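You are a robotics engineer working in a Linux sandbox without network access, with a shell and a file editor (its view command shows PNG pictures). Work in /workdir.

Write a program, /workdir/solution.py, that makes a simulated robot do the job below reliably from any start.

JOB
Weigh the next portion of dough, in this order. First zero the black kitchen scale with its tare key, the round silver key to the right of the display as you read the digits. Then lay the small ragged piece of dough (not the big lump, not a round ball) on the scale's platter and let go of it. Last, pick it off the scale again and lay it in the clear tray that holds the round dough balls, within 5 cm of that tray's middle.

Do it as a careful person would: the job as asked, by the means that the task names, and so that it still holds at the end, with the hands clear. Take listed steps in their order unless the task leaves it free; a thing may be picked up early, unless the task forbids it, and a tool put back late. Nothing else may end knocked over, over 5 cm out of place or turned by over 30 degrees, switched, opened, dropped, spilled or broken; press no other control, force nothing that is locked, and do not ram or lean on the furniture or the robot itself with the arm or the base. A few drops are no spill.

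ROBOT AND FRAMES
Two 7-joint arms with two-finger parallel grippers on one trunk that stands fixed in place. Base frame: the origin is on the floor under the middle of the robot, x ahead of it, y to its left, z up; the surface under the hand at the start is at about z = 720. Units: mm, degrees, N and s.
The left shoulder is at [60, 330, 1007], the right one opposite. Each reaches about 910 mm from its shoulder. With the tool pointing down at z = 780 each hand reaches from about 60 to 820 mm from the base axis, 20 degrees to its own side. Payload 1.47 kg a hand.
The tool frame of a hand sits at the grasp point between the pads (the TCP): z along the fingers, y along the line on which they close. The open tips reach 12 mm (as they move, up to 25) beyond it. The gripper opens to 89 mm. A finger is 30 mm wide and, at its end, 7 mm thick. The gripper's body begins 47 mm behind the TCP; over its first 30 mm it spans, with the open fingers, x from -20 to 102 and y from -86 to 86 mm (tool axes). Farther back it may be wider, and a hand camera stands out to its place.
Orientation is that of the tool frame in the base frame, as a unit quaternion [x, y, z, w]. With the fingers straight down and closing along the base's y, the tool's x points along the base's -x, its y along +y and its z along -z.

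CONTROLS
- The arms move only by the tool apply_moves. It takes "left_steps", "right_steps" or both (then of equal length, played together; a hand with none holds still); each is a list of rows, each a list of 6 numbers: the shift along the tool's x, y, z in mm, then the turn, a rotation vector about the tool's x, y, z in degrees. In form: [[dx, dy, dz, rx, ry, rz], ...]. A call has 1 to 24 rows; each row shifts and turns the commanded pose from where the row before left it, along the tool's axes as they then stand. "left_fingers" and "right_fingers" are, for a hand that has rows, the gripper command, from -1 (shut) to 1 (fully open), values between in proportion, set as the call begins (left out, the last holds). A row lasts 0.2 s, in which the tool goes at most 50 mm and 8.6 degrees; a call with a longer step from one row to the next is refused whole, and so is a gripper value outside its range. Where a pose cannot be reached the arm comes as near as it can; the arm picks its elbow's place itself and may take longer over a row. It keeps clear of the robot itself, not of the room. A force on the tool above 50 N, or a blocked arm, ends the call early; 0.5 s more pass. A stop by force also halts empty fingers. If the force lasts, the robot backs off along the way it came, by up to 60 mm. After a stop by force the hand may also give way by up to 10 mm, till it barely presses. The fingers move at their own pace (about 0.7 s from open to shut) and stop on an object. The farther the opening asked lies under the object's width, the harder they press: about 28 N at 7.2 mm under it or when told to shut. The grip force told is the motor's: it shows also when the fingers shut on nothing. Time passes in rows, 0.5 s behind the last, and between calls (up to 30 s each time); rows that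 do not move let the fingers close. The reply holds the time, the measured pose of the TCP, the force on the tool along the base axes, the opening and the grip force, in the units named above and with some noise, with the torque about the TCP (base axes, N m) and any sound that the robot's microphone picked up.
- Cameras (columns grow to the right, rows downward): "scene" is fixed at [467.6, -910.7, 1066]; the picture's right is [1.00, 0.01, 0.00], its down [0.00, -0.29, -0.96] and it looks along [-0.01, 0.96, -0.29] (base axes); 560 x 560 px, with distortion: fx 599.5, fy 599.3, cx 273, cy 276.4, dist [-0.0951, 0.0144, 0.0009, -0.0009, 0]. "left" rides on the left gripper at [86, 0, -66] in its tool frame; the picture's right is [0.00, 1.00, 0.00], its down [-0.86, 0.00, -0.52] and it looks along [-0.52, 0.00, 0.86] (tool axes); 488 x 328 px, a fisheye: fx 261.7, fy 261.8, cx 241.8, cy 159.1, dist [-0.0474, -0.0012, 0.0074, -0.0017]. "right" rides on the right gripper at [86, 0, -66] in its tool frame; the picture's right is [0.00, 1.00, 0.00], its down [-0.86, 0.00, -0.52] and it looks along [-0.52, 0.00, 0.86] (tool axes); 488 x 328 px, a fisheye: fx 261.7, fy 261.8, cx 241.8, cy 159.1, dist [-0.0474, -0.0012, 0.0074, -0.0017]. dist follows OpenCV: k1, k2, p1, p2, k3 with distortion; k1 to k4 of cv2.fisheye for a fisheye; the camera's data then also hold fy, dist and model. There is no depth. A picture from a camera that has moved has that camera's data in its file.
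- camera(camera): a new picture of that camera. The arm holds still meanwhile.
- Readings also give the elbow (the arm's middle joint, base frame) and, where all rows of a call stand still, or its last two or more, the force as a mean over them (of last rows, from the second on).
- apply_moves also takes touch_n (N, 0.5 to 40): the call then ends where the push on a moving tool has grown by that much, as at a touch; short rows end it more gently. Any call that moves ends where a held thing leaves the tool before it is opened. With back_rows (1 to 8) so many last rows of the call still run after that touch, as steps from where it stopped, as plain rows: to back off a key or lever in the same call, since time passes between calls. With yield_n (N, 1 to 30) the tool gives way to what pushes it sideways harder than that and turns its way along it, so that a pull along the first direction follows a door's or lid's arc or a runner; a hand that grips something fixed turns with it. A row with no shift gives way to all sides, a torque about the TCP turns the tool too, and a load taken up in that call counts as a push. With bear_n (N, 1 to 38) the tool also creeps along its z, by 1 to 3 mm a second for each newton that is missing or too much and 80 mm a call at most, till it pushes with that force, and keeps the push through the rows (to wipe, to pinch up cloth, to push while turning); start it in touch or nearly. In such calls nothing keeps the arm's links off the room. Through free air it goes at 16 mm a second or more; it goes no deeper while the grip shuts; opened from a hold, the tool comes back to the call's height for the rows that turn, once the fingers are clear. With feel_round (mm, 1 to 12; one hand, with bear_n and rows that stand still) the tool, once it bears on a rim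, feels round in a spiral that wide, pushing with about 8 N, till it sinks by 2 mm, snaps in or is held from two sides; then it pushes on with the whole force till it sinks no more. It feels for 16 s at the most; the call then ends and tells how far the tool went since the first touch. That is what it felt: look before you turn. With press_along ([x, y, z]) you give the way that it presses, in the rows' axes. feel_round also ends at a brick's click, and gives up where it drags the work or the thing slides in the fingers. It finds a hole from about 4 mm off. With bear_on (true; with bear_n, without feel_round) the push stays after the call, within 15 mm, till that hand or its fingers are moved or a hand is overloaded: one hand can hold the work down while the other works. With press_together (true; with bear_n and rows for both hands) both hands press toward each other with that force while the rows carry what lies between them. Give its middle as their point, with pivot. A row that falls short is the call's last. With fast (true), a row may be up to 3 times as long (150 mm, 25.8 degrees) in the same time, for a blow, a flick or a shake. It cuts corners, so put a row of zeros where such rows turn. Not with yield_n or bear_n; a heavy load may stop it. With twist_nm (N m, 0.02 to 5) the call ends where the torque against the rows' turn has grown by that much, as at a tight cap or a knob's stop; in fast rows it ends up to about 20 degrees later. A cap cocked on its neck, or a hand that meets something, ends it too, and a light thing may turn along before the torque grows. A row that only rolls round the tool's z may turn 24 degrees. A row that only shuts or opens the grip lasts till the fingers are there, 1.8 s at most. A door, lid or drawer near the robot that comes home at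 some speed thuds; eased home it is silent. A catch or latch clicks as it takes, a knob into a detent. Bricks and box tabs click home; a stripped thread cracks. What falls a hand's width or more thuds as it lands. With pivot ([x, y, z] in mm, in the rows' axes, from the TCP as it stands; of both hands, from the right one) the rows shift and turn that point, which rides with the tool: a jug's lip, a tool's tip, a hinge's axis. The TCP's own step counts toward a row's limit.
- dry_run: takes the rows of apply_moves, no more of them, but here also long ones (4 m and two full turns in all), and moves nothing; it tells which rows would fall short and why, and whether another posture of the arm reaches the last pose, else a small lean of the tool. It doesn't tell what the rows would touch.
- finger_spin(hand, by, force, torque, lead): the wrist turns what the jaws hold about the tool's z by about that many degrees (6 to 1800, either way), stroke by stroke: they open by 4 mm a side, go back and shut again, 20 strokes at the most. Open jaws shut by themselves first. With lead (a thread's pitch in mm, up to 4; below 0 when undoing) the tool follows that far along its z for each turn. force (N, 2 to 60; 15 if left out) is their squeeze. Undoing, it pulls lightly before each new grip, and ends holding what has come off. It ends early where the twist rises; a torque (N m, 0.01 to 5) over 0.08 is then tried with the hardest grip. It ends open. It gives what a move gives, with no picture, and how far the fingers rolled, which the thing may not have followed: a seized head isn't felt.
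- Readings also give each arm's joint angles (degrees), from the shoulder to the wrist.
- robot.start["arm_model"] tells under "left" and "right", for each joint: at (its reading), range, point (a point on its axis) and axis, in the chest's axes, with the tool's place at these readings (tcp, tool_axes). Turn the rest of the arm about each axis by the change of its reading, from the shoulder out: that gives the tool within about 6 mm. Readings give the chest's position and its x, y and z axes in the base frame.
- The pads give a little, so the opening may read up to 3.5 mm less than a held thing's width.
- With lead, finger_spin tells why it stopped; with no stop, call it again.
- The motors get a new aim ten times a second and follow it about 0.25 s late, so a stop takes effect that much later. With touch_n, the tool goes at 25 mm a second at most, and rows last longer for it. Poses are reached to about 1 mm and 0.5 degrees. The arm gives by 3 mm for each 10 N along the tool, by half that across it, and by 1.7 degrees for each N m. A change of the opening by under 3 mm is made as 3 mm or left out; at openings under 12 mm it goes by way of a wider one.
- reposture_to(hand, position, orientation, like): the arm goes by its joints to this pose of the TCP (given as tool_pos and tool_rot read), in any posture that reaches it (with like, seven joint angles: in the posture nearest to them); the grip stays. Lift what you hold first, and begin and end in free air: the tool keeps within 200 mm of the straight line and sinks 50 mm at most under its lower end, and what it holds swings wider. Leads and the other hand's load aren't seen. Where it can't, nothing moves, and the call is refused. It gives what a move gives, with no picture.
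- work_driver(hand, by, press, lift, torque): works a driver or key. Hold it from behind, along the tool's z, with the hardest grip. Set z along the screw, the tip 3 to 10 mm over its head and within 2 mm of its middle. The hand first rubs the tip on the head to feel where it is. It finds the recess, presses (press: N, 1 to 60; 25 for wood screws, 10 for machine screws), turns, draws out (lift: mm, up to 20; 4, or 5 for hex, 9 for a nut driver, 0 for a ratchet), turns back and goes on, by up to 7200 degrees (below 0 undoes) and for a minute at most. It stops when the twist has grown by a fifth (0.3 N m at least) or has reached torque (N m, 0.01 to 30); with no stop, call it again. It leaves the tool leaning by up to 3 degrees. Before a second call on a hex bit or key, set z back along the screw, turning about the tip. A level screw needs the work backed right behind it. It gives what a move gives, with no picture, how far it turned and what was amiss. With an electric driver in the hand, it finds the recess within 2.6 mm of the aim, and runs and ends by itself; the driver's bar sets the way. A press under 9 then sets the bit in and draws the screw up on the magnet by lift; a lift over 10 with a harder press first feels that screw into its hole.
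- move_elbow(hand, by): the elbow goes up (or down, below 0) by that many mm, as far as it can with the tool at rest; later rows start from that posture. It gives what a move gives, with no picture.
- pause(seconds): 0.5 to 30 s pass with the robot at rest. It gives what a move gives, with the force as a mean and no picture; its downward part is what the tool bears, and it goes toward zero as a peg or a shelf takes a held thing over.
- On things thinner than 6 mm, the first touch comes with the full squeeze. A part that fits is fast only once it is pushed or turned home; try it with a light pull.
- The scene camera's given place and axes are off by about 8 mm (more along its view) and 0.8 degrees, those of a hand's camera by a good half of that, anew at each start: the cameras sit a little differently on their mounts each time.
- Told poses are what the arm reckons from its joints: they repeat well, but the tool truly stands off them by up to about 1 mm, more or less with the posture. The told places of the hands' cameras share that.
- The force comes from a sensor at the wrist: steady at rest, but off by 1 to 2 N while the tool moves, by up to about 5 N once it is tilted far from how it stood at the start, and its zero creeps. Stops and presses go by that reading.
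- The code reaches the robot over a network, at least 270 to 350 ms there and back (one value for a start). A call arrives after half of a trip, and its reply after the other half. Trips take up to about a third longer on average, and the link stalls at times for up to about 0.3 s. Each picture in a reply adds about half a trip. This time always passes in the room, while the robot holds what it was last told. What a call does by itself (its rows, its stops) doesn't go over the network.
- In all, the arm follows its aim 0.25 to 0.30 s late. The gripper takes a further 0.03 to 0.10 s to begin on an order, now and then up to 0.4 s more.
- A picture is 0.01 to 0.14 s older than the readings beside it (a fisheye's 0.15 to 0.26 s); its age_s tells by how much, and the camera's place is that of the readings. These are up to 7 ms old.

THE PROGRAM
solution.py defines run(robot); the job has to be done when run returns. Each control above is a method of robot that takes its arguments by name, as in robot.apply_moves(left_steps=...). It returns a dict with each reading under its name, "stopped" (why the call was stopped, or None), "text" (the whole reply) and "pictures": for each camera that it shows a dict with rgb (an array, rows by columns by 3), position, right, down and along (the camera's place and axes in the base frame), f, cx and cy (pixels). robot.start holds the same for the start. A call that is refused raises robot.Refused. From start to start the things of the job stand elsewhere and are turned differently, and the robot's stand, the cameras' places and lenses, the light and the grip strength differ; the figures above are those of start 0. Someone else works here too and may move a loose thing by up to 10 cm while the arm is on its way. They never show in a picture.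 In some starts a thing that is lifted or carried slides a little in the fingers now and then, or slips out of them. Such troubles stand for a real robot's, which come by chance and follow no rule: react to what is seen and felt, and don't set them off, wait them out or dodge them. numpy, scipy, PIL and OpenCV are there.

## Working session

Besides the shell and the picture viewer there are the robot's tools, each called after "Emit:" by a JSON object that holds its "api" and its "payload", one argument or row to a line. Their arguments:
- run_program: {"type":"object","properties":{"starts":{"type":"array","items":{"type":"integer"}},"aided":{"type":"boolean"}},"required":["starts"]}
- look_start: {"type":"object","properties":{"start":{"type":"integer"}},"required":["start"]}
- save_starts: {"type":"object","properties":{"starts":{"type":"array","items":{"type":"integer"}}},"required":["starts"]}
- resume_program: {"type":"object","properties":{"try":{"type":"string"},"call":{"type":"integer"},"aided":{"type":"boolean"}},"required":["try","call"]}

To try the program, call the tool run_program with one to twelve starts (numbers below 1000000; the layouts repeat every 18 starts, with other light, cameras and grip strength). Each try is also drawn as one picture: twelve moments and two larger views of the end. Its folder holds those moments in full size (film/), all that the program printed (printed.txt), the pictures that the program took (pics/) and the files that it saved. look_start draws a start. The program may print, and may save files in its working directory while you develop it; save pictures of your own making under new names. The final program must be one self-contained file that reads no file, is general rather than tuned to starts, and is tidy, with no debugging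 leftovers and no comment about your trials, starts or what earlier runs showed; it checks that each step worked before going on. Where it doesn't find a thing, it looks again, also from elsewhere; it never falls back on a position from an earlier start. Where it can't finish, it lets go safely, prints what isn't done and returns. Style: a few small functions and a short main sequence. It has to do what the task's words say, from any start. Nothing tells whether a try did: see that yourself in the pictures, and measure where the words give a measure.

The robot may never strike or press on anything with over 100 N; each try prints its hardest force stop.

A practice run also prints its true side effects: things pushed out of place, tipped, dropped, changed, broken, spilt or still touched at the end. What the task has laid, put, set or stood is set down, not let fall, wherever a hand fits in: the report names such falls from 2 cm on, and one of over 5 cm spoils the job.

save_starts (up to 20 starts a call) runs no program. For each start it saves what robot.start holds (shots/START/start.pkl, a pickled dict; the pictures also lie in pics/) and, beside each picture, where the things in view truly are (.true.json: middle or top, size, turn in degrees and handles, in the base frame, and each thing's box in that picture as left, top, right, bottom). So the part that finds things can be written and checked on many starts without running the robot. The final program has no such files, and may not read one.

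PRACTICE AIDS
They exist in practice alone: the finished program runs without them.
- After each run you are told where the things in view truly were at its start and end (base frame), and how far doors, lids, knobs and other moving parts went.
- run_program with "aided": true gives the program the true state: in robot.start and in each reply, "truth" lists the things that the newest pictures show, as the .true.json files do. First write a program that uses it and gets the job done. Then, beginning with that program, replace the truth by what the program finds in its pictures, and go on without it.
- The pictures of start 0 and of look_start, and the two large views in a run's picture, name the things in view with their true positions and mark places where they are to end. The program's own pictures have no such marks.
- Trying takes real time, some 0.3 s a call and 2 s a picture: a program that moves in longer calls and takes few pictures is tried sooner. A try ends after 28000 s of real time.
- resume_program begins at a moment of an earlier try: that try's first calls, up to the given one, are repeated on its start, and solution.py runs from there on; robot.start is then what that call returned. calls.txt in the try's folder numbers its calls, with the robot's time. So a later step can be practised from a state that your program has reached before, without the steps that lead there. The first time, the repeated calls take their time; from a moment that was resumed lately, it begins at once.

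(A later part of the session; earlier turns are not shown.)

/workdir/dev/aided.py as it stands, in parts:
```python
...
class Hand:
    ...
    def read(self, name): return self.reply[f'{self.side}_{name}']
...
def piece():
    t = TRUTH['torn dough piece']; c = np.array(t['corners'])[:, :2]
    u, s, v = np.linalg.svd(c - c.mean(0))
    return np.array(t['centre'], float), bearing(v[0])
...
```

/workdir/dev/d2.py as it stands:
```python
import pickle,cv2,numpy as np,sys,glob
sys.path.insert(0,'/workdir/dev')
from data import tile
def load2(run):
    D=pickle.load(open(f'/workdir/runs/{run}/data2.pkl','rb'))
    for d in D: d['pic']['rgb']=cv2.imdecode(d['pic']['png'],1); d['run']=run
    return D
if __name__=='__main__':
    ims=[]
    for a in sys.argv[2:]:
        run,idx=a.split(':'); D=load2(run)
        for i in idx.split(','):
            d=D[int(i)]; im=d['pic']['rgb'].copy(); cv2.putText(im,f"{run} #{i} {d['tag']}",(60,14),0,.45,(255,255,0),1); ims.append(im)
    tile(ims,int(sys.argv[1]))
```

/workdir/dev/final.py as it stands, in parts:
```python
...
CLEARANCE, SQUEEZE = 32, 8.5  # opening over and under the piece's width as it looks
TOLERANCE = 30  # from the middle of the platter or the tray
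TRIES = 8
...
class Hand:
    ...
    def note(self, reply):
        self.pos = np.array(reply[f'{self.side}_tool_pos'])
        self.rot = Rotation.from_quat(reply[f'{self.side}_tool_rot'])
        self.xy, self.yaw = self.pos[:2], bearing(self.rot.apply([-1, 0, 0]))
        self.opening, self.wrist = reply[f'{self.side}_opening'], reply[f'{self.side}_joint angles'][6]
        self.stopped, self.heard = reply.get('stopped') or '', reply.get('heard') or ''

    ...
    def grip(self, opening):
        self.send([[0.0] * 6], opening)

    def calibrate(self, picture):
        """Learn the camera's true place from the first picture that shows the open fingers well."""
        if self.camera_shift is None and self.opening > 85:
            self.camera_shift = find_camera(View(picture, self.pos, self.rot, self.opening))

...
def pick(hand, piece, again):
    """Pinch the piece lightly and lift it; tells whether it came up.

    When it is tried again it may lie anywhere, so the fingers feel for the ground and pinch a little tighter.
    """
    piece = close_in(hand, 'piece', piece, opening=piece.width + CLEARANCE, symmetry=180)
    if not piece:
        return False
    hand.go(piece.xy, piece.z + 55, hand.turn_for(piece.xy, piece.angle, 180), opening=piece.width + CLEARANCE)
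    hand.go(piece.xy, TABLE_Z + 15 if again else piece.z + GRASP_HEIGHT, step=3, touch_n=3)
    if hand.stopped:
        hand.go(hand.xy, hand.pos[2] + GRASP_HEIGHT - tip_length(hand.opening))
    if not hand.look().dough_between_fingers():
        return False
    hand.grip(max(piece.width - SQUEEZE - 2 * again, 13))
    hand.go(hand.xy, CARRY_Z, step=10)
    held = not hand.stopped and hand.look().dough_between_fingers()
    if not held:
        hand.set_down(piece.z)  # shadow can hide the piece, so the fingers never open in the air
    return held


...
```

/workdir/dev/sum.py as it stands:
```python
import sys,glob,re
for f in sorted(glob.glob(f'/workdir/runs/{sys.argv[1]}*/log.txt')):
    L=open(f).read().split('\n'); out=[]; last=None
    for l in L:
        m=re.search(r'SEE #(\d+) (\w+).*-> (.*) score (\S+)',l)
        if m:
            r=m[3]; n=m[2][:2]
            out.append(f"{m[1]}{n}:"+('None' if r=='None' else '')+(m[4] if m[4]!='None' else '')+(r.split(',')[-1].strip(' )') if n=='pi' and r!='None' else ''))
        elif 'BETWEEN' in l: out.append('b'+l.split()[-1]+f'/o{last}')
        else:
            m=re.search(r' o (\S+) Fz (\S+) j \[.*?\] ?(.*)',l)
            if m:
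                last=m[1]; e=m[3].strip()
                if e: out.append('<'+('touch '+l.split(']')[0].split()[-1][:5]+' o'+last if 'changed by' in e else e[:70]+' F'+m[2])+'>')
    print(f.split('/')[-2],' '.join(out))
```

```bash
cd /workdir && python3 dev/sum.py 028 2>&1 | cut -c1-700; echo; cut -c1-175 runs/028_start123453/log.txt | sed -n 3,125p; grep -ho " o [12][0-9]\.[0-9] .* G [-0-9.]*" runs/028_*/log.txt | awk '{print $NF}' | sort -n | tr '\n' ' '
```

```text
028_start123453 0ta:0.768 1ta:0.784 2ta:0.675 3pi:37.2 4pi:36.3 5pl:0.716 6pl:0.953 7pi:29.5 b0.3/oNone b0.58/oNone 10pl:0.509 11pi:32.0 12pl:0.966 13pi:31.4 14tr:None 15tr:0.208 16tr:0.23 17pi:24.8 b0.29/oNone b0.31/oNone 20tr:None0.12 21pi:18.5 22pi:36.9 23pi:28.7 24tr:0.23 25pi:20.1 b0.26/oNone b0.37/oNone 28tr:None0.131 29pi:24.9 30tr:0.228
028_start234574 0ta:1.004 1ta:0.782 2ta:0.748 3pi:33.3 4pi:35.3 5pl:0.977 6pl:0.938 7pi:28.9 b0.3/oNone b0.57/oNone 10pl:0.537 11pi:29.9 12pl:0.991 13pi:28.8 14tr:0.147 15tr:0.253 16pi:22.8 b0.29/oNone b0.51/oNone 19tr:None0.134 20pi:22.8 21tr:0.252
028_start345678 0ta:1.005 1ta:0.769 2ta:0.636 3pi:36.3 4pi:35.0 5pl:0.998 6pi:29.0 b0.29/oNone b0.55/oNone 9pl:0.535 10pi:29.8 11pl:0.976 12pi:30.7 13tr:0.2 14tr:0.24 15pi:22.9 b0.29/oNone b0.53/oNone 18tr:None0.133 19pi:24.5 20tr:0.239
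028_start456791 0ta:0.795 1ta:0.747 2ta:0.676 3pi:36.3 4pi:34.3 5pl:0.705 6pi:28.7 b0.29/oNone b0.55/oNone 9pl:0.475 10pi:28.7 11pl:0.911 12pi:30.1 13tr:None 14tr:0.183 15tr:0.232 16pi:22.9 b0.28/oNone b0.54/oNone 19tr:None0.141 20pi:20.6 21tr:0.225

   0.0 r [ 433.9 -159.3 1031.1] yaw 0 o 88.7 Fz 0.0 G 0.0 j [83, -22, -50, 120, -17, 76, -141]  
   0.0   CAMERA [ 0.  0. -3.]
   2.0 l [ 621.1  177.2 1039.3] yaw 0 o 88.7 Fz -0.8 G 0.1 j [-22, 30, 54, 76, -24, 86, -150]  
   4.4 l [ 399.8  430.2 1040. ] yaw 55 o 88.7 Fz 0.2 G 0.0 j [-10, -24, -5, 129, -2, 76, -139]  
   5.4 r [ 433.5 -159.8 1040.3] yaw 0 o 88.7 Fz 0.0 G 0.1 j [83, -22, -50, 118, -17, 77, -141]  
   8.2 r [ 400.3 -430.2 1039.8] yaw -55 o 88.7 Fz -0.1 G 0.2 j [-10, -24, -5, 128, -2, 76, -139]  
  11.4 l [ 354.8  131.  1041.4] yaw 4 o 88.7 Fz 0.0 G 0.0 j [14, -25, 16, 128, 7, 76, -149]  
  11.4   SEE #0 tare key near [490 140] -> (array([427.,  -2.]), 742.0, 1, 0.0) score 0.768
  15.8 l [ 400.1  428.1 1039. ] yaw 54 o 88.7 Fz 0.1 G 0.2 j [-8, -24, -6, 128, -3, 76, -140]  
  19.6 r [ 295.4  -33.1 1039.9] yaw 13 o 88.7 Fz 0.0 G 0.1 j [22, -22, 25, 124, 9, 76, -150]  
  19.6   SEE #1 tare key near [427.  -2.] -> (array([424.,  -2.]), 742.0, 1, 0.0) score 0.784
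  23.7 r [423.9  -1.1 821.3] yaw 1 o 0.0 Fz 0.1 G 17.3 j [19, 17, 24, 123, -11, 42, -131]  
  23.7   SEE #2 tare key near [424.  -2.] -> (array([425.,  -2.]), 742.0, 2, 0.0) score 0.675
  26.0 r [425.3  -2.3 775.4] yaw 1 o 0.0 Fz 0.3 G 17.2 j [20, 23, 22, 124, -15, 36, -129]  
  28.4 r [426.2  -1.8 764.1] yaw 1 o 0.0 Fz 6.4 G 14.7 j [20, 25, 21, 123, -15, 34, -128] click 
  29.6 r [424.2  -2.4 816.4] yaw 1 o 0.0 Fz -0.3 G 16.8 j [18, 18, 24, 123, -12, 41, -131]  
  33.9 r [ 401.4 -429.4 1039.7] yaw -39 o 0.0 Fz -0.3 G 17.1 j [-11, -24, -4, 128, -2, 76, -155]  
  37.2 l [ 354.8  131.9 1039.4] yaw 4 o 88.7 Fz -0.4 G 0.0 j [14, -25, 16, 128, 7, 76, -149]  
  37.2   SEE #3 piece near [490 140] -> (array([495., 216.]), 720.0, 125, 37.2) score None
  39.3 l [ 371.5  163.3 1040.4] yaw 23 o 88.7 Fz 0.1 G 0.2 j [10, -26, 15, 128, 7, 76, -135]  
  39.3   SEE #4 piece near [495. 216.] -> (array([497., 216.]), 720.0, 125, 36.3) score None
  41.2 l [ 358.9  109.4 1039.7] yaw 13 o 88.7 Fz -0.1 G 0.0 j [14, -22, 19, 126, 7, 76, -137]  
  41.2   SEE #5 platter near [490 140] -> (array([529.,  47.]), 748.0, 2, 0.0) score 0.716
  43.8 l [ 393.9   32.3 1040.1] yaw 6 o 88.7 Fz 0.3 G 0.0 j [16, -6, 24, 111, 2, 75, -134]  
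  43.8   SEE #6 platter near [529.  47.] -> (array([530.,  45.]), 748.0, 0, 0.0) score 0.953
  49.5 l [497.7 213.7 796.1] yaw 125 o 68.0 Fz -0.1 G 0.1 j [4, 14, 10, 132, -4, 35, -38]  
  49.5   SEE #7 piece near [497. 216.] -> (array([501., 220.]), 720.0, 120, 29.5) score None
  51.7 l [500.7 219.9 775.5] yaw 120 o 61.9 Fz -0.2 G 0.1 j [4, 17, 10, 132, -6, 32, -42]  
  54.8 l [501.6 220.  746.6] yaw 120 o 61.9 Fz -0.3 G 0.1 j [2, 21, 11, 132, -9, 28, -40]  
  54.8   BETWEEN #8 0.3
  56.9 l [501.7 220.1 746.8] yaw 120 o 19.7 Fz -0.1 G 1.0 j [2, 21, 11, 132, -9, 28, -40]  
  58.7 l [500.9 220.3 789.2] yaw 120 o 19.7 Fz 0.1 G 0.6 j [1, 15, 13, 132, -6, 34, -42]  
  58.7   BETWEEN #9 0.58
  61.9 l [530.8  45.1 790.3] yaw 120 o 19.7 Fz 0.0 G 0.5 j [17, 30, 15, 109, -11, 43, -21]  
  61.9   SEE #10 platter near [530.  45.] -> (array([536.,  51.]), 748.0, 2, 0.0) score 0.509
  65.4 l [530.3  44.3 773.5] yaw 120 o 19.7 Fz 0.5 G 0.5 j [18, 32, 15, 109, -12, 41, -21]  stopped in row 8 (left hand): the force on the tool changed by as much as was asked
  66.8 l [530.2  44.3 773.4] yaw 120 o 49.6 Fz -0.2 G 0.1 j [18, 32, 15, 109, -12, 41, -21]  
  68.4 l [530.1  45.  825.6] yaw 120 o 49.6 Fz -0.2 G 0.1 j [16, 26, 16, 108, -9, 47, -22]  
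  72.4 l [ 395.8   60.7 1040.8] yaw -7 o 88.4 Fz -0.1 G 0.2 j [10, -11, 27, 115, 5, 75, -153]  
  72.4   SEE #11 piece near [530.  45.] -> (array([526.,  43.]), 748.0, 125, 32.0) score None
  74.3 l [ 395.9   35.4 1039.8] yaw 4 o 88.4 Fz 0.1 G 0.1 j [10, -7, 30, 112, 4, 75, -138]  
  74.3   SEE #12 platter near [530.  45.] -> (array([530.,  45.]), 748.0, 0, 0.0) score 0.966
  76.6 l [ 391.1   38.6 1039.7] yaw 2 o 88.4 Fz 0.0 G 0.1 j [10, -9, 29, 113, 4, 74, -140]  
  76.6   SEE #13 piece near [526.  43.] -> (array([526.,  42.]), 748.0, 125, 31.4) score None
  78.7 l [ 357.   116.4 1040.3] yaw 10 o 88.4 Fz -0.2 G 0.0 j [9, -24, 22, 127, 9, 76, -143]  
  78.7   SEE #14 tray near [490 140] -> None score None
  81.8 l [ 399.7  430.5 1040.6] yaw 56 o 88.4 Fz -0.2 G 0.0 j [-15, -24, -1, 128, 0, 76, -140]  
  84.8 r [ 492.8 -195.3 1041.1] yaw -20 o 88.4 Fz 0.0 G 0.0 j [4, -5, 12, 111, 1, 74, -143]  
  84.8   SEE #15 tray near [ 620 -240] -> (array([ 671., -372.]), 723.0, 8, 0.0) score 0.208
  88.4 r [ 560.4 -292.4 1039.4] yaw -35 o 88.4 Fz -0.1 G 0.1 j [-2, 4, 6, 100, 0, 76, -140]  
  88.4   SEE #16 tray near [ 671. -372.] -> (array([ 668., -372.]), 723.0, 8, 0.0) score 0.23
  93.3 r [526.3  40.7 824.4] yaw -55 o 63.2 Fz 0.0 G 0.1 j [26, 34, 15, 95, -11, 53, -80]  
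  93.3   SEE #17 piece near [526.  42.] -> (array([525.,  50.]), 748.0, 125, 24.8) score None
  96.3 r [525.   51.  802.6] yaw -55 o 56.4 Fz 0.2 G 0.0 j [27, 37, 15, 94, -12, 50, -78]  
  99.1 r [524.5  49.9 774.7] yaw -55 o 56.4 Fz 0.1 G 0.0 j [27, 40, 14, 95, -12, 47, -78]  
  99.1   BETWEEN #18 0.29
 101.0 r [524.7  49.7 775.2] yaw -55 o 16.7 Fz 0.4 G 1.0 j [27, 40, 14, 95, -12, 47, -78]  
 102.9 r [524.5  49.3 789.9] yaw -55 o 16.3 Fz -0.2 G 0.1 j [27, 38, 15, 95, -12, 48, -78]  
 102.9   BETWEEN #19 0.31
 108.9 r [ 666.8 -373.   788.1] yaw -55 o 16.3 Fz -0.1 G 0.1 j [-13, 39, 10, 93, -8, 49, -124]  
 108.9   SEE #20 tray near [ 668. -372.] -> None score 0.12
 114.4 r [ 667.2 -372.5  747.2] yaw -55 o 16.3 Fz 0.9 G 0.2 j [-12, 44, 10, 93, -10, 45, -123]  stopped in row 17 (right hand): the force on the tool changed by as much as was
 116.1 r [ 667.1 -372.5  747.2] yaw -55 o 46.2 Fz 0.3 G 0.2 j [-12, 44, 10, 93, -10, 44, -123]  
 118.1 r [ 667.3 -373.   825.9] yaw -55 o 46.2 Fz 0.2 G 0.0 j [-13, 36, 12, 92, -8, 53, -124]  
 121.1 r [ 551.7 -304.7 1039.1] yaw -30 o 88.7 Fz 0.3 G 0.1 j [-16, 3, 19, 102, -1, 76, -146]  
 121.1   SEE #21 piece near [ 667. -373.] -> (array([1010., -553.]), 720.0, 80, 18.5) score None
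 124.4 r [ 399.7 -430.  1041.5] yaw -46 o 88.7 Fz 0.0 G 0.0 j [-24, -25, 6, 128, 2, 76, -152]  
 127.6 l [ 355.6  126.9 1040. ] yaw 6 o 88.4 Fz 0.0 G 0.0 j [10, -25, 20, 128, 9, 76, -148]  
 127.6   SEE #22 piece near [490 140] -> (array([536.,  21.]), 748.0, 75, 36.9) score None
 129.9 l [ 401.5    5.1 1040. ] yaw 6 o 88.4 Fz 0.2 G 0.1 j [13, -2, 30, 107, 1, 75, -131]  
 129.9   SEE #23 piece near [536.  21.] -> (array([535.,  22.]), 748.0, 75, 28.7) score None
 133.8 l [ 400.   431.2 1040.4] yaw 48 o 88.4 Fz -0.1 G 0.0 j [-13, -24, -3, 128, -1, 76, -147]  
 135.8 r [ 559.8 -291.8 1040.9] yaw -36 o 88.7 Fz 0.5 G 0.1 j [-13, 5, 18, 100, -2, 76, -138]  
 135.8   SEE #24 tray near [ 668. -372.] -> (array([ 668., -372.]), 723.0, 8, 0.0) score 0.23
 140.7 r [534.2  20.9 828.6] yaw -105 o 60.9 Fz 0.2 G 0.1 j [20, 33, 19, 98, -13, 51, -30]  
 140.7   SEE #25 piece near [535.  22.] -> (array([535.,  30.]), 748.0, 80, 20.1) score None
 143.7 r [533.7  31.3 801.4] yaw -100 o 51.7 Fz -0.1 G 0.0 j [22, 37, 19, 96, -15, 50, -33]  
 147.2 r [535.3  29.8 769.2] yaw -100 o 51.7 Fz 0.7 G 0.0 j [22, 40, 18, 96, -16, 47, -32]  stopped in row 13 (right hand): the force on the tool changed by as much as was ask
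 148.3 r [535.1  29.7 773. ] yaw -100 o 51.7 Fz 0.0 G 0.1 j [22, 40, 18, 97, -16, 46, -32]  
 148.3   BETWEEN #26 0.26
 150.2 r [535.2  29.9 773.2] yaw -100 o 13.6 Fz 0.3 G 2.2 j [22, 40, 18, 96, -16, 46, -32]  
 151.8 r [535.3  29.8 790.2] yaw -100 o 13.3 Fz -0.1 G 0.9 j [21, 38, 19, 96, -15, 49, -33]  
 151.8   BETWEEN #27 0.37
 157.5 r [ 668.  -372.4  790.1] yaw -100 o 13.3 Fz 0.0 G 1.1 j [-15, 39, 14, 92, -11, 49, -77]  
 157.5   SEE #28 tray near [ 668. -372.] -> None score 0.131
 163.1 r [ 669.3 -371.7  747.6] yaw -100 o 13.9 Fz 0.8 G 0.3 j [-14, 44, 12, 92, -12, 45, -76]  stopped in row 17 (right hand): the force on the tool changed by as much as was
 164.5 r [ 669.2 -371.7  747.2] yaw -100 o 43.5 Fz 0.2 G 0.0 j [-14, 44, 12, 92, -12, 45, -76]  
 166.7 r [ 668.4 -371.9  825.8] yaw -100 o 43.5 Fz 0.2 G 0.0 j [-15, 36, 14, 91, -10, 54, -77]  
 169.6 r [ 548.7 -308.3 1040.2] yaw -28 o 88.4 Fz -0.1 G 0.0 j [-25, 2, 28, 103, -1, 75, -149]  
 169.6   SEE #29 piece near [ 668. -372.] -> (array([ 666., -377.]), 723.0, 75, 24.9) score None
 171.2 r [ 556.4 -296.7 1039.6] yaw -34 o 88.4 Fz -0.3 G 0.1 j [-24, 4, 28, 101, -2, 76, -140]  
 171.2   SEE #30 tray near [ 668. -372.] -> (array([ 668., -375.]), 723.0, 8, 0.0) score 0.228
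0.1 0.1 0.2 0.3 0.3 0.3 0.5 0.5 0.5 0.5 0.6 0.6 0.7 0.8 0.8 0.9 0.9 1.0 1.0 1.0 1.0 1.0 1.1 1.2 1.2 1.5 1.5 1.6 1.6 2.0 2.1 2.1 2.2 2.2 2.4 2.6 
```

```bash
cd /workdir && for r in runs/028_*; do echo $r; grep -E " o [12][0-9]\.[0-9] " $r/log.txt | awk '{for(i=1;i<=NF;i++){if($i=="o")o=$(i+1); if($i=="G")g=$(i+1)} printf "%s/%s  ", o, g} END{print ""}'; done; cat dev/exp.py | head -60; ls runs | grep -E "^0(0|13|14|15|19|20|21)"; python3 dev/d2.py 4 028_start123453:17,18,19,20,25,26,27,28
```

```text
runs/028_start123453
19.7/1.0  19.7/0.6  19.7/0.5  19.7/0.5  16.7/1.0  16.3/0.1  16.3/0.1  16.3/0.2  13.6/2.2  13.3/0.9  13.3/1.1  13.9/0.3  
runs/028_start234574
18.7/1.6  18.7/0.3  18.5/0.7  18.7/0.8  15.1/2.0  12.0/2.4  11.7/0.9  11.7/2.1  
runs/028_start345678
18.9/1.0  18.5/1.0  18.5/0.3  18.5/0.6  13.7/2.2  13.2/1.6  13.2/0.8  13.2/1.5  
runs/028_start456791
18.4/1.2  18.4/1.0  18.4/0.5  18.4/0.5  13.7/2.6  13.1/2.1  13.1/1.2  13.1/1.5  
import sys
s=open('dev/final.py').read()
side=sys.argv[1]
s+='''

def run(robot):
    h = Hand(robot, %r)
    def show(r):
        t=[x for x in r.get('truth',[]) if 'torn' in x['name']]
        S=h.side
        print(r['time_s'], r[S+'_tool_pos'][2], 'F', r[S+'_contact_force'][2], 'o', r[S+'_opening'], 'gf', r[S+'_grasp_force'], (r.get('stopped') or '')[:50], r.get('heard') or '', t and t[0]['centre'])
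    n = h.note
    h.note = lambda r: (n(r), show(r))
    show(robot.start)
    wait = lambda s=0.5: h.note(robot.pause(seconds=s))
''' % side + ''.join('    '+l+'\n' for l in sys.stdin.read().split('\n'))
open('solution.py','w').write(s)
002_start0
003_start7
004_start7
005_start7
006_start7
007_start0
007_start6
008_start1
008_start11
008_start14
008_start15
008_start2
008_start3
008_start4
008_start5
008_start8
008_start9
013_start0
014_start0
015_start0
```

View /tmp/m.png

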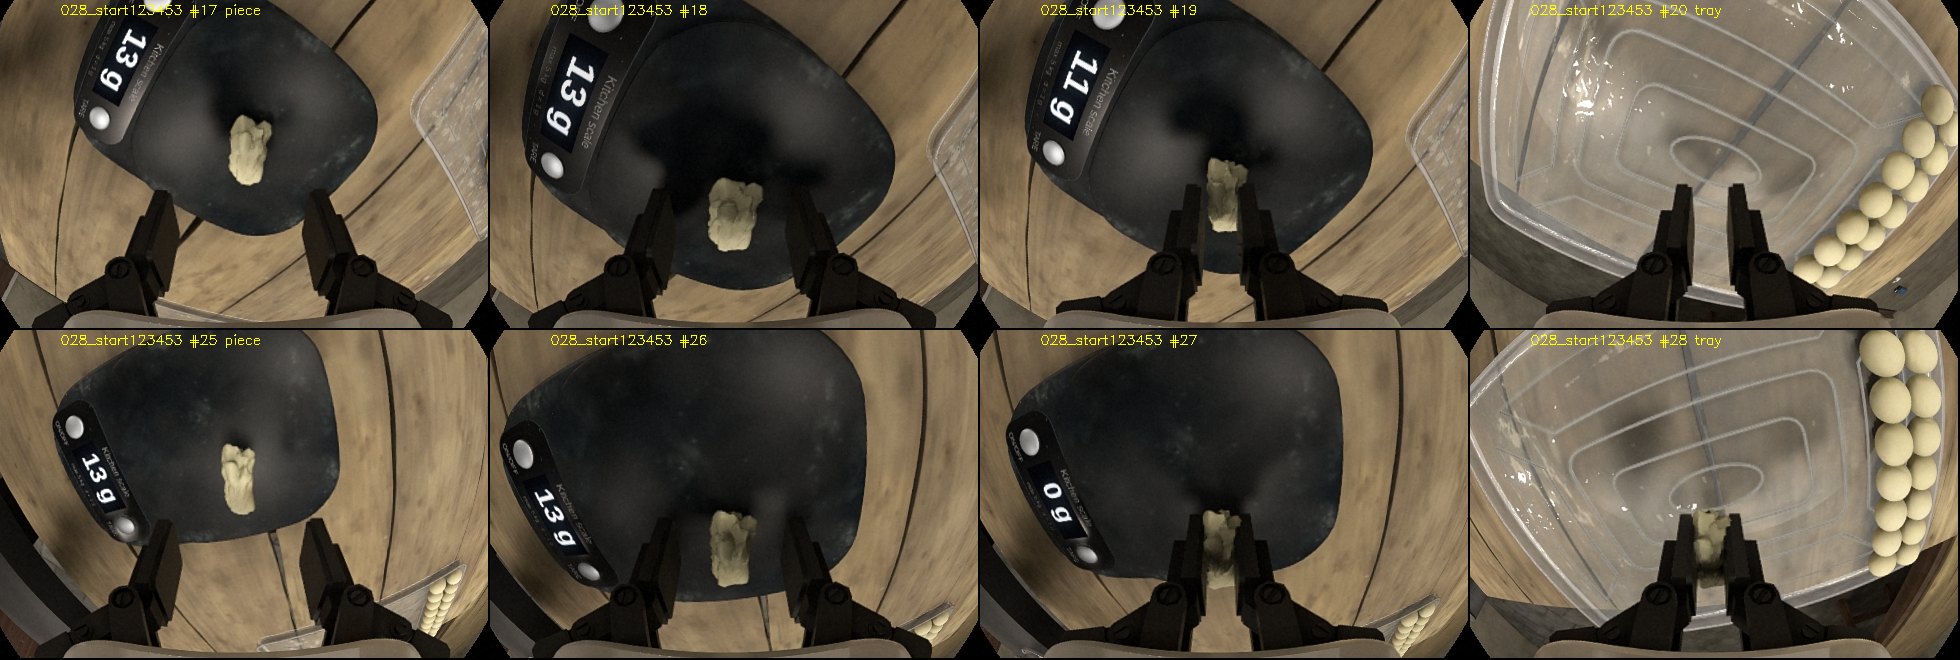

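```bash
cd /workdir && for r in 003_start7 004_start7 005_start7 006_start7 013_start0 014_start0 015_start0; do echo "== $r"; head -c 2600 runs/$r/printed.txt; done; for r in 013_start0 014_start0 015_start0; do echo "== $r"; sed -n '/wait = lambda/,$p' runs/$r/solution.py; done
```

```text
== 003_start7
dict_keys(['stopped', 'text', 'taken', 'truth', 'pictures'])
taken
press t 9.0 pos [377.0, 54.1, 771.7] F [-0.1, 0.3, 0.2] open 0.0 gf 22.6 stop None []
    -0.0 [377.0, 53.0, 741.0] [] []
press t 10.3 pos [377.1, 53.2, 771.7] F [0.1, 0.0, 0.0] open 0.0 gf 23.2 stop None []
    -0.0 [377.0, 53.0, 741.0] [] []
press t 11.6 pos [377.2, 53.3, 770.5] F [0.0, 0.1, 0.2] open 0.0 gf 22.8 stop None []
    -0.0 [377.0, 53.0, 741.0] [] []
press t 12.9 pos [377.2, 53.2, 769.7] F [0.3, 0.6, 0.1] open 0.0 gf 23.2 stop None []
    -0.0 [377.0, 53.0, 741.0] [] []
press t 14.2 pos [377.2, 53.2, 769.7] F [0.2, 0.2, 0.1] open 0.0 gf 22.3 stop None []
    -0.0 [377.0, 53.0, 741.0] [] []
press t 15.5 pos [377.2, 53.4, 768.7] F [0.4, 0.1, 0.5] open 0.0 gf 23.0 stop None []
    -0.0 [377.0, 53.0, 741.0] [] []
press t 16.8 pos [377.2, 53.4, 768.7] F [0.4, 0.2, 0.4] open 0.0 gf 23.0 stop None []
    -0.0 [377.0, 53.0, 741.0] [] []
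press t 18.1 pos [377.2, 53.4, 767.4] F [0.3, 0.4, 0.4] open 0.0 gf 22.4 stop None []
    -0.0 [377.0, 53.0, 741.0] [] []
press t 19.4 pos [377.3, 53.5, 766.6] F [0.1, -0.2, 0.2] open 0.0 gf 22.7 stop None []
    -0.0 [377.0, 53.0, 741.0] [] []
press t 20.7 pos [377.3, 53.4, 766.7] F [0.0, 0.2, 0.2] open 0.0 gf 23.0 stop None []
    -0.0 [377.0, 53.0, 741.0] [] []
press t 22.0 pos [377.3, 53.3, 766.4] F [-0.6, 0.2, 2.6] open 0.0 gf 21.9 stop None []
    0.0 [377.0, 53.0, 741.0] [] []
press t 23.2 pos [377.3, 53.3, 766.4] F [-0.2, -0.1, 2.7] open 0.0 gf 21.5 stop None []
    0.1 [377.0, 53.0, 741.0] [] []
press t 24.6 pos [376.9, 53.3, 765.4] F [-0.5, 0.3, 3.9] open 0.0 gf 22.0 stop None []
    1.0 [377.0, 53.0, 740.0] ['heard: click'] ['heard']
press t 25.8 pos [376.9, 53.3, 765.4] F [-0.7, 0.1, 4.0] open 0.0 gf 22.0 stop None []
    1.0 [377.0, 53.0, 740.0] [] []
press t 27.2 pos [376.9, 53.3, 764.9] F [-1.0, 0.5, 4.8] open 0.0 gf 22.0 stop None []
    1.5 [377.0, 53.0, 739.0] [] []
press t 28.5 pos [376.9, 53.3, 764.9] F [-1.8, 0.9, 6.4] open 0.0 gf 22.0 stop None []
    1.5 [377.0, 53.0, 739.0] [] []
[]
at piece t 36.6 pos [440.9, 248.7, 826.2] F [0.4, 0.0, -0.1] open 55.2 gf 0.0 stop None []
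grip 32 t 38.4 pos [441.0, 248.7, 824.8] F [0.5, 0.1, 0.0] open 32.0 gf 0.0 stop None []
   after t 40.2 pos [441.1, 248.7, 824.8] F [0.2, 0.1, 0.1] open 32.0 gf 0.1 stop None []
     [[432.0, 287.0, 728.0], [449.0, 254.0, 726.0], [463.0, 252.0, 726.0], [446.0, 294.0, 726.0]] 738.0
grip 28 t 41.6 pos [441.1, 248.7, 824.8] F [0.5, 0.2, -0.1] open 28.0 gf 0.0 stop None []
   after t 43.4 pos [441.1, 248.7, 824.8] F [0.3, 0.2, 0.0] open 28.0 gf 0.0 stop None []
 == 004_start7
dict_keys(['stopped', 'text', 'time_s', 'left_tool_pos', 'left_tool_rot', 'left_contact_force', 'left_torque', 'left_opening', 'left_grasp_force', 'left_joint angles', 'left_elbow', 'right_tool_pos', 'right_tool_rot', 'right_contact_force', 'right_torque', 'right_opening', 'right_grasp_force', 'right_joint angles', 'right_elbow', "left joints allow a turn about the tool's z of", 'chest position', 'chest axes', 'truth', 'pictures', 'arm_model'])
time_s: 31.1
left_tool_pos: [376.4, 53.4, 827.6]
left_tool_rot: [-0.003, 1.0, -0.002, 0.004]
left_mean force: [0.23, -0.31, -0.04]
left_joint angles: [106.9, 8.7, -65.4, 138.2, 12.6, 38.4, -147.8]
left_elbow: [85.9, 253.1, 1292.9]
{'stopped': None, 'text': 'left hand would fall short: row 1 (row 1: joint 7 at its end (1 is at the shoulder); short by 25.0 mm and 8.0 degrees; another posture of the arm reaches the last pose)', 'left hand would fall short': 'row 1 (row 1: joint 7 at its end (1 is at the shoulder); short by 25.0 mm and 8.0 degrees; another posture of the arm reaches the last pose)', 'truth': [{'name': 'tare key', 'centre': [377.0, 53.0, 741.0], 'handles': [[377.0, 53.0, 742.0]], 'moves': 'slides', 'axis': [0.0, 0.0, -1.0], 'now': -0.0, 'shut_open': [0.0, 2.0]}, {'name': 'torn dough piece', 'centre': [449.0, 272.0, 727.0], 'corners': [[432.0, 287.0,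 728.0], [449.0, 254.0, 726.0], [463.0, 252.0, 726.0], [446.0, 294.0, 726.0]], 'top_z': 738.0}, {'name': 'scale platter', 'top': [480.0, 100.0, 748.0], 'size': [132.0, 124.0], 'yaw': -90.0}, {'name': 'free part of the ball tray', 'top': [638.0, -216.0, 723.0], 'size': [256.0, 260.0], 'yaw': 73.0}, {'name': 'power key', 'centre': [377.0, 147.0, 741.0], 'handles': [[377.0, 147.0, 742.0]], 'moves': 'slides', 'axis': [0.0, 0.0, -1.0], 'now': -0.0, 'shut_open': [0.0, 2.0]}, {'name': 'kitchen scale', 'centre': [450.0, 100.0, 734.0], 'size': [160.0, 212.0, 28.0], 'yaw': -90.0, 'tilt': 0, 'foot_top_z': [720.0, 748.0]}, {'name': 'ball tray', 'centre': [671.0, -227.0, 728.0], 'size': [288.0, 361.0, 16.0], 'yaw': 73.0, 'tilt': 0, 'foot_top_z': [720.0, 736.0]}, {'name': 'dough ball', 'centre': [789.0, -262.0, 735.0], 'corners': [[776.0, -264.0, 732.0], [792.0, -276.0, 732.0], [803.0, -260.0, 732.0], [787.0, -248.0, 732.0]], 'top_z': 748.0}, {'name': 'dough ball', 'centre': [797.0, -234.0, 735.0], 'corners': [[787.0, -224.0, 732.0], [788.0, -244.0, 731.0], [809.0, -242.0, 732.0], [807.0, -222.0, 732.0]], 'top_z': 748.0}, {'name': 'dough ball', 'centre': [781.0, -291.0, 735.0], 'corners': [[768.0, -293.0, 731.0], [784.0, -305.0, 732.0], [796.0, -289.0, 732.0], [780.0, -27== 005_start7
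at piece t 40.0 pos [448.2, 272.1, 746.3] F [-0.2, -0.5, 0.1] open 55.2 gf 0.0 stop None []
grip 32 t 41.8 pos [448.1, 271.8, 746.3] F [0.4, -0.1, -0.1] open 32.0 gf 0.1 stop None []
   after t 43.7 pos [448.1, 271.8, 746.3] F [0.5, -0.3, -0.1] open 32.0 gf 0.0 stop None []
     [[432.0, 287.0, 728.0], [449.0, 254.0, 726.0], [463.0, 252.0, 726.0], [446.0, 294.0, 726.0]] 738.0
grip 28 t 45.0 pos [448.1, 271.8, 746.3] F [0.3, -0.2, -0.1] open 28.0 gf 0.1 stop None []
   after t 46.8 pos [448.1, 271.8, 746.3] F [0.3, -0.2, -0.3] open 28.0 gf 0.1 stop None []
     [[432.0, 287.0, 727.0], [449.0, 254.0, 726.0], [463.0, 252.0, 726.0], [445.0, 294.0, 726.0]] 738.0
grip 24 t 48.1 pos [448.1, 271.8, 746.3] F [0.3, -0.3, -0.1] open 24.5 gf 0.6 stop None []
   after t 50.0 pos [448.1, 271.8, 746.3] F [0.6, -0.5, -0.2] open 24.0 gf 0.1 stop None []
     [[432.0, 287.0, 728.0], [448.0, 253.0, 726.0], [463.0, 252.0, 726.0], [445.0, 294.0, 726.0]] 738.0
grip 21 t 51.5 pos [448.1, 271.8, 746.4] F [0.5, -0.5, 0.3] open 18.8 gf 1.3 stop None []
   after t 53.3 pos [448.1, 271.8, 746.4] F [0.4, -0.4, 0.1] open 18.8 gf 1.3 stop None []
     [[433.0, 287.0, 728.0], [456.0, 249.0, 727.0], [462.0, 251.0, 727.0], [445.0, 295.0, 728.0]] 740.0
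grip 18 t 54.5 pos [448.1, 271.8, 746.4] F [0.3, -0.3, 0.1] open 18.8 gf 0.8 stop None []
   after t 56.3 pos [448.1, 271.8, 746.4] F [0.3, -0.3, 0.1] open 18.8 gf 0.8 stop None []
     [[433.0, 287.0, 728.0], [456.0, 248.0, 727.0], [463.0, 250.0, 727.0], [445.0, 295.0, 728.0]] 740.0
grip 15 t 57.6 pos [448.1, 271.8, 746.5] F [0.5, -0.2, 0.3] open 15.2 gf 1.5 stop None []
   after t 59.5 pos [448.1, 271.8, 746.5] F [0.4, -0.3, 0.3] open 15.2 gf 0.7 stop None []
     [[434.0, 288.0, 728.0], [456.0, 247.0, 727.0], [463.0, 250.0, 727.0], [446.0, 296.0, 729.0]] 741.0
grip 12 t 60.8 pos [448.2, 271.8, 746.6] F [0.3, -0.2, 0.5] open 13.2 gf 2.7 stop None []
   after t 62.6 pos [448.1, 271.8, 746.6] F [0.3, -0.3, 0.4] open 12.8 gf 1.6 stop None []
     [[436.0, 292.0, 733.0], [456.0, 246.0, 727.0], [463.0, 249.0, 728.0], [446.0, 297.0, 729.0]] 743.0
grip 9 t 63.9 pos [448.4, 271.8, 747.1] F [0.4, -0.2, 1.0] open 10.0 gf 4.4 stop None []
   after t 65.7 pos [448.4, 271.8, 747.1] F [0.4, -0.3, 0.9] open 9.5 gf 3.8 stop None []
     [[436.0, 293.0, 734.0], [457.0, 245.0, 727.0], [464.0, 248.0, 728.0], [446.0, 298.0, 729.0]] 745.0
grip 6 t 67.0 pos [448.4, 271.8, 747.5] F [0.2, -0.3, 1.5] open 6.8 gf 9.6 stop None []
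   after t 68.8 pos [448.5, 271.7, 747.2] F [0.1, 0.2, 2.2] open 6.5 gf 8.6 stop None []
     [[436.0, 294.0, 735.0], [457.0, 243.0, 727== 006_start7
== grip 23 t 39.1 pos [449.0, 272.3, 747.0] F [0.2, 0.2, 0.0] open 22.8 gf 0.3 stop None []
lift t 40.5 pos [449.3, 271.7, 764.9] F [0.1, -0.1, -0.5] open 22.8 gf 0.5 stop None []
     43.3 0.3 [450.0, 272.0, 745.0] 756.0 None
     46.1 0.2 [450.0, 272.0, 745.0] 756.0 None
     49.0 0.1 [450.0, 272.0, 745.0] 756.0 None
     51.8 0.5 [450.0, 272.0, 745.0] 756.0 None
     54.7 0.5 [450.0, 272.0, 745.0] 756.0 None
     57.5 0.0 [450.0, 272.0, 745.0] 756.0 None
     60.4 0.3 [450.0, 272.0, 745.0] 756.0 None
down t 63.0 pos [448.7, 272.5, 747.1] F [0.3, -0.4, 0.3] open 22.8 gf 0.1 stop None []
{'name': 'torn dough piece', 'centre': [449.0, 273.0, 728.0], 'corners': [[433.0, 287.0, 728.0], [449.0, 254.0, 727.0], [463.0, 252.0, 726.0], [446.0, 295.0, 727.0]], 'top_z': 739.0}
== grip 20 t 70.9 pos [448.3, 273.7, 746.5] F [0.3, 0.2, 0.1] open 20.0 gf 0.7 stop None []
lift t 72.2 pos [449.5, 272.6, 765.6] F [0.0, 0.1, 0.0] open 20.0 gf 0.2 stop None []
     75.0 0.2 [450.0, 272.0, 747.0] 758.0 None
     77.9 0.1 [450.0, 272.0, 747.0] 758.0 None
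     80.7 0.2 [450.0, 272.0, 747.0] 758.0 None
     83.6 0.6 [450.0, 272.0, 747.0] 758.0 None
     86.4 0.3 [450.0, 272.0, 747.0] 758.0 None
     89.3 0.1 [450.0, 272.0, 747.0] 758.0 None
     92.1 0.6 [450.0, 272.0, 747.0] 758.0 None
down t 95.0 pos [449.3, 273.4, 747.0] F [0.5, 0.0, 0.0] open 20.0 gf 0.3 stop None []
{'name': 'torn dough piece', 'centre': [450.0, 272.0, 728.0], 'corners': [[434.0, 287.0, 729.0], [450.0, 253.0, 727.0], [464.0, 251.0, 727.0], [447.0, 295.0, 728.0]], 'top_z': 740.0}
== grip 17 t 103.1 pos [449.7, 271.8, 746.5] F [0.3, 0.6, 0.4] open 17.2 gf 1.1 stop None []
lift t 104.3 pos [450.3, 272.1, 765.8] F [0.2, -0.1, -0.3] open 17.2 gf 0.6 stop None []
     107.2 0.0 [451.0, 272.0, 748.0] 760.0 None
     110.0 0.9 [451.0, 272.0, 748.0] 760.0 None
     112.8 0.2 [451.0, 272.0, 748.0] 760.0 None
     115.7 1.0 [451.0, 272.0, 748.0] 760.0 None
     118.5 0.7 [451.0, 272.0, 748.0] 760.0 None
     121.4 0.2 [451.0, 272.0, 748.0] 760.0 None
     124.3 0.4 [451.0, 272.0, 748.0] 760.0 None
down t 127.0 pos [450.2, 272.1, 746.3] F [0.3, 0.1, 0.8] open 17.2 gf 0.7 stop None []
{'name': 'torn dough piece', 'centre': [450.0, 272.0, 729.0], 'corners': [[435.0, 289.0, 729.0], [453.0, 250.0, 724.0], [463.0, 250.0, 727.0], [448.0, 296.0, 729.0]], 'top_z': 741.0}
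== grip 14 t 134.9 pos [449.5, 272.6, 747.3] F [0.2, 0.1, 0.3] open 14.8 gf 1.8 stop None []
lift t 136.7 pos [450.2, 272.5, 764.7] F [0.2, 0.3, -0.2] open 14.0 gf 1.7 stop None []
     139.6 0.7 [451.0, 272.0, 747.0] 760.0 None
     142.4 0.4 [451.0, 272.0== 013_start0
86.6 [473.1, 148.0, 790.0] F [0.0, 0.1, -0.1] o 22.7 gf 0.0  None ([470.0, 152.0, 770.0], None)
89.1 [473.3, 148.0, 773.3] F [-0.1, 0.0, 1.0] o 14.4 gf 2.1 stopped in row 8 (left hand): the force on the tool changed  None ([470.0, 152.0, 756.0], None)
91.0 [473.3, 148.0, 773.2] F [0.0, 0.0, 0.1] o 22.4 gf 0.0  None ([470.0, 152.0, 756.0], None)
93.0 [473.3, 148.0, 773.2] F [0.2, 0.0, 0.3] o 22.4 gf 0.6  None ([470.0, 152.0, 756.0], None)
94.9 [473.3, 148.0, 773.2] F [0.1, -0.1, 0.2] o 22.4 gf 0.1  None ([470.0, 152.0, 755.0], None)
time_s: 96.8
left_tool_pos: [473.3, 148.0, 773.2]
left_tool_rot: [0.866, -0.501, 0.0, -0.001]
left_contact_force: [0.1, 0.1, 0.0]
left_mean force: [0.07, 0.0, 0.17]
left_torque: [-0.01, 0.0, -0.01]
left_opening: 22.4
left_grasp_force: 0.1
left_joint angles: [22.9, 16.3, 0.9, 132.7, -0.8, 31.0, -35.8]
left_elbow: [182.0, 278.1, 1273.9]
right_tool_pos: [401.7, -429.1, 1038.8]
right_tool_rot: [0.391, 0.92, 0.0, -0.001]
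right_contact_force: [0.1, -0.3, 0.4]
right_mean force: [-0.07, -0.16, 0.38]
right_torque: [0.05, 0.01, 0.0]
right_opening: 88.8
right_grasp_force: 0.1
right_joint angles: [-9.3, -24.1, -5.7, 128.4, -2.4, 75.6, -147.8]
right_elbow: [-11.9, -323.9, 1296.1]
chest position: [0.1, -0.1, 1006.9]
chest axes: [[1.0, 0.0, 0.0], [0.0, 1.0, 0.0], [0.0, 0.0, 1.0]]
== 014_start0
86.6 790.0 F -0.1 o 22.7 gf 0.0   [470.0, 152.0, 770.0]
88.1 781.9 F 0.0 o 22.7 gf 0.1   [471.0, 152.0, 762.0]
89.4 776.7 F -0.4 o 22.7 gf 0.2   [470.0, 153.0, 757.0]
90.5 775.7 F 0.0 o 22.7 gf 0.3   [470.0, 153.0, 756.0]
91.6 773.9 F 0.6 o 22.7 gf 0.5   [470.0, 153.0, 755.0]
92.8 773.1 F 0.6 o 22.7 gf 0.0   [470.0, 153.0, 755.0]
93.8 773.0 F 2.6 o 22.7 gf 0.9   [470.0, 153.0, 755.0]
95.2 773.1 F 9.6 o 22.7 gf 0.4   [471.0, 153.0, 755.0]
96.6 773.2 F 6.5 o 22.7 gf 0.0   [471.0, 153.0, 755.0]
98.0 773.2 F 6.5 o 22.7 gf 0.1   [471.0, 153.0, 755.0]
99.7 786.1 F -0.4 o 22.7 gf 0.3   [470.0, 153.0, 767.0]
101.0 786.6 F -0.3 o 22.7 gf 0.2   [470.0, 153.0, 768.0]
103.2 773.4 F 0.3 o 22.7 gf 0.0 stopped in row 6 (left hand): the force on the too  [470.0, 152.0, 755.0]
104.6 773.4 F 0.4 o 22.7 gf 0.2   [470.0, 152.0, 755.0]
106.0 773.4 F 0.3 o 22.7 gf 0.3   [470.0, 152.0, 755.0]
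107.7 789.3 F -0.2 o 22.7 gf 0.1   [470.0, 153.0, 771.0]
109.0 789.1 F -0.2 o 22.7 gf 0.1   [470.0, 153.0, 770.0]
== 015_start0
86.6 790.0 F -0.1 o 22.7 gf 0.0   []
89.6 773.2 F 1.0 o 22.7 gf 0.1 stopped in row 8 (left hand): the force on the too  []
92.7 773.3 F 0.5 o 22.7 gf 0.1   []
95.0 790.2 F -0.4 o 22.7 gf 0.4   []
96.8 790.0 F -0.4 o 22.7 gf 0.0   []
== 013_start0
== 014_start0
    wait = lambda s=0.5: h.note(robot.pause(seconds=s))
    for z in (782, 777, 775, 774, 773, 772, 771): h.go(h.xy, z, step=3)
    wait(); wait()
    h.go(h.xy, 790, step=5); wait()
    h.go(h.xy, 740, step=3, touch_n=2); wait(); wait()
    h.go(h.xy, 790, step=5); wait()
    
== 015_start0
    wait = lambda s=0.5: h.note(robot.pause(seconds=s))
    ims=[h.look().picture['rgb']]
    h.go(h.xy, 740, step=3, touch_n=2)
    for i in range(3): ims.append(h.look().picture['rgb'])
    wait(); ims.append(h.look().picture['rgb'])
    h.go(h.xy, 790, step=5); ims.append(h.look().picture['rgb']); wait()
    ims=[cv2.resize(i[130:320,140:350],None,fx=2,fy=2) for i in ims]
    cv2.imwrite('seq.png',np.vstack([np.hstack(ims[:3]),np.hstack(ims[3:])])[...,::-1])
    
```

```bash
cd /workdir && python3 - <<'EOF'
p='dev/final.py'; s=open(p).read()
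def rep(a,b):
    global s
    assert s.count(a)==1,a
    s=s.replace(a,b)
rep('''TOLERANCE = 30''','''PINCH_FORCE, NARROWEST = 1.2, 13  # N that hold the piece; an opening below which the dough resists much harder
TOLERANCE = 30''')
rep('''        self.stopped, self.heard =''','''        self.grip_force = reply[f'{self.side}_grasp_force']
        self.stopped, self.heard =''')
rep('''    def calibrate(self''','''    def pinch(self, opening, force):
        """Shut the fingers to that opening, then in small steps until the dough presses back with that force."""
        self.grip(max(opening, NARROWEST))
        for _ in range(3):
            if self.grip_force < force and self.opening > NARROWEST - 0.5:
                self.grip(self.opening - 3.1)

    def calibrate(self''')
rep('''    hand.grip(max(piece.width - SQUEEZE - 2 * again, 13))
''','''    hand.pinch(piece.width - SQUEEZE, PINCH_FORCE + 0.6 * again)
''')
open(p,'w').write(s)
EOF
awk 'length>120' dev/final.py; cat dev/final.py dev/shim.py > solution.py
cat > dev/grips.sh <<'EOF'
for r in runs/$1_*; do echo -n "${r#runs/}: "; grep -E " o ([1-9]|[12][0-9])\.[0-9] " $r/log.txt | awk '{for(i=1;i<=NF;i++){if($i=="o")o=$(i+1); if($i=="G")g=$(i+1)} printf "%s%s/%s ", $2, o, g} END{print ""}'; done
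EOF
```

```text
(no output)
```

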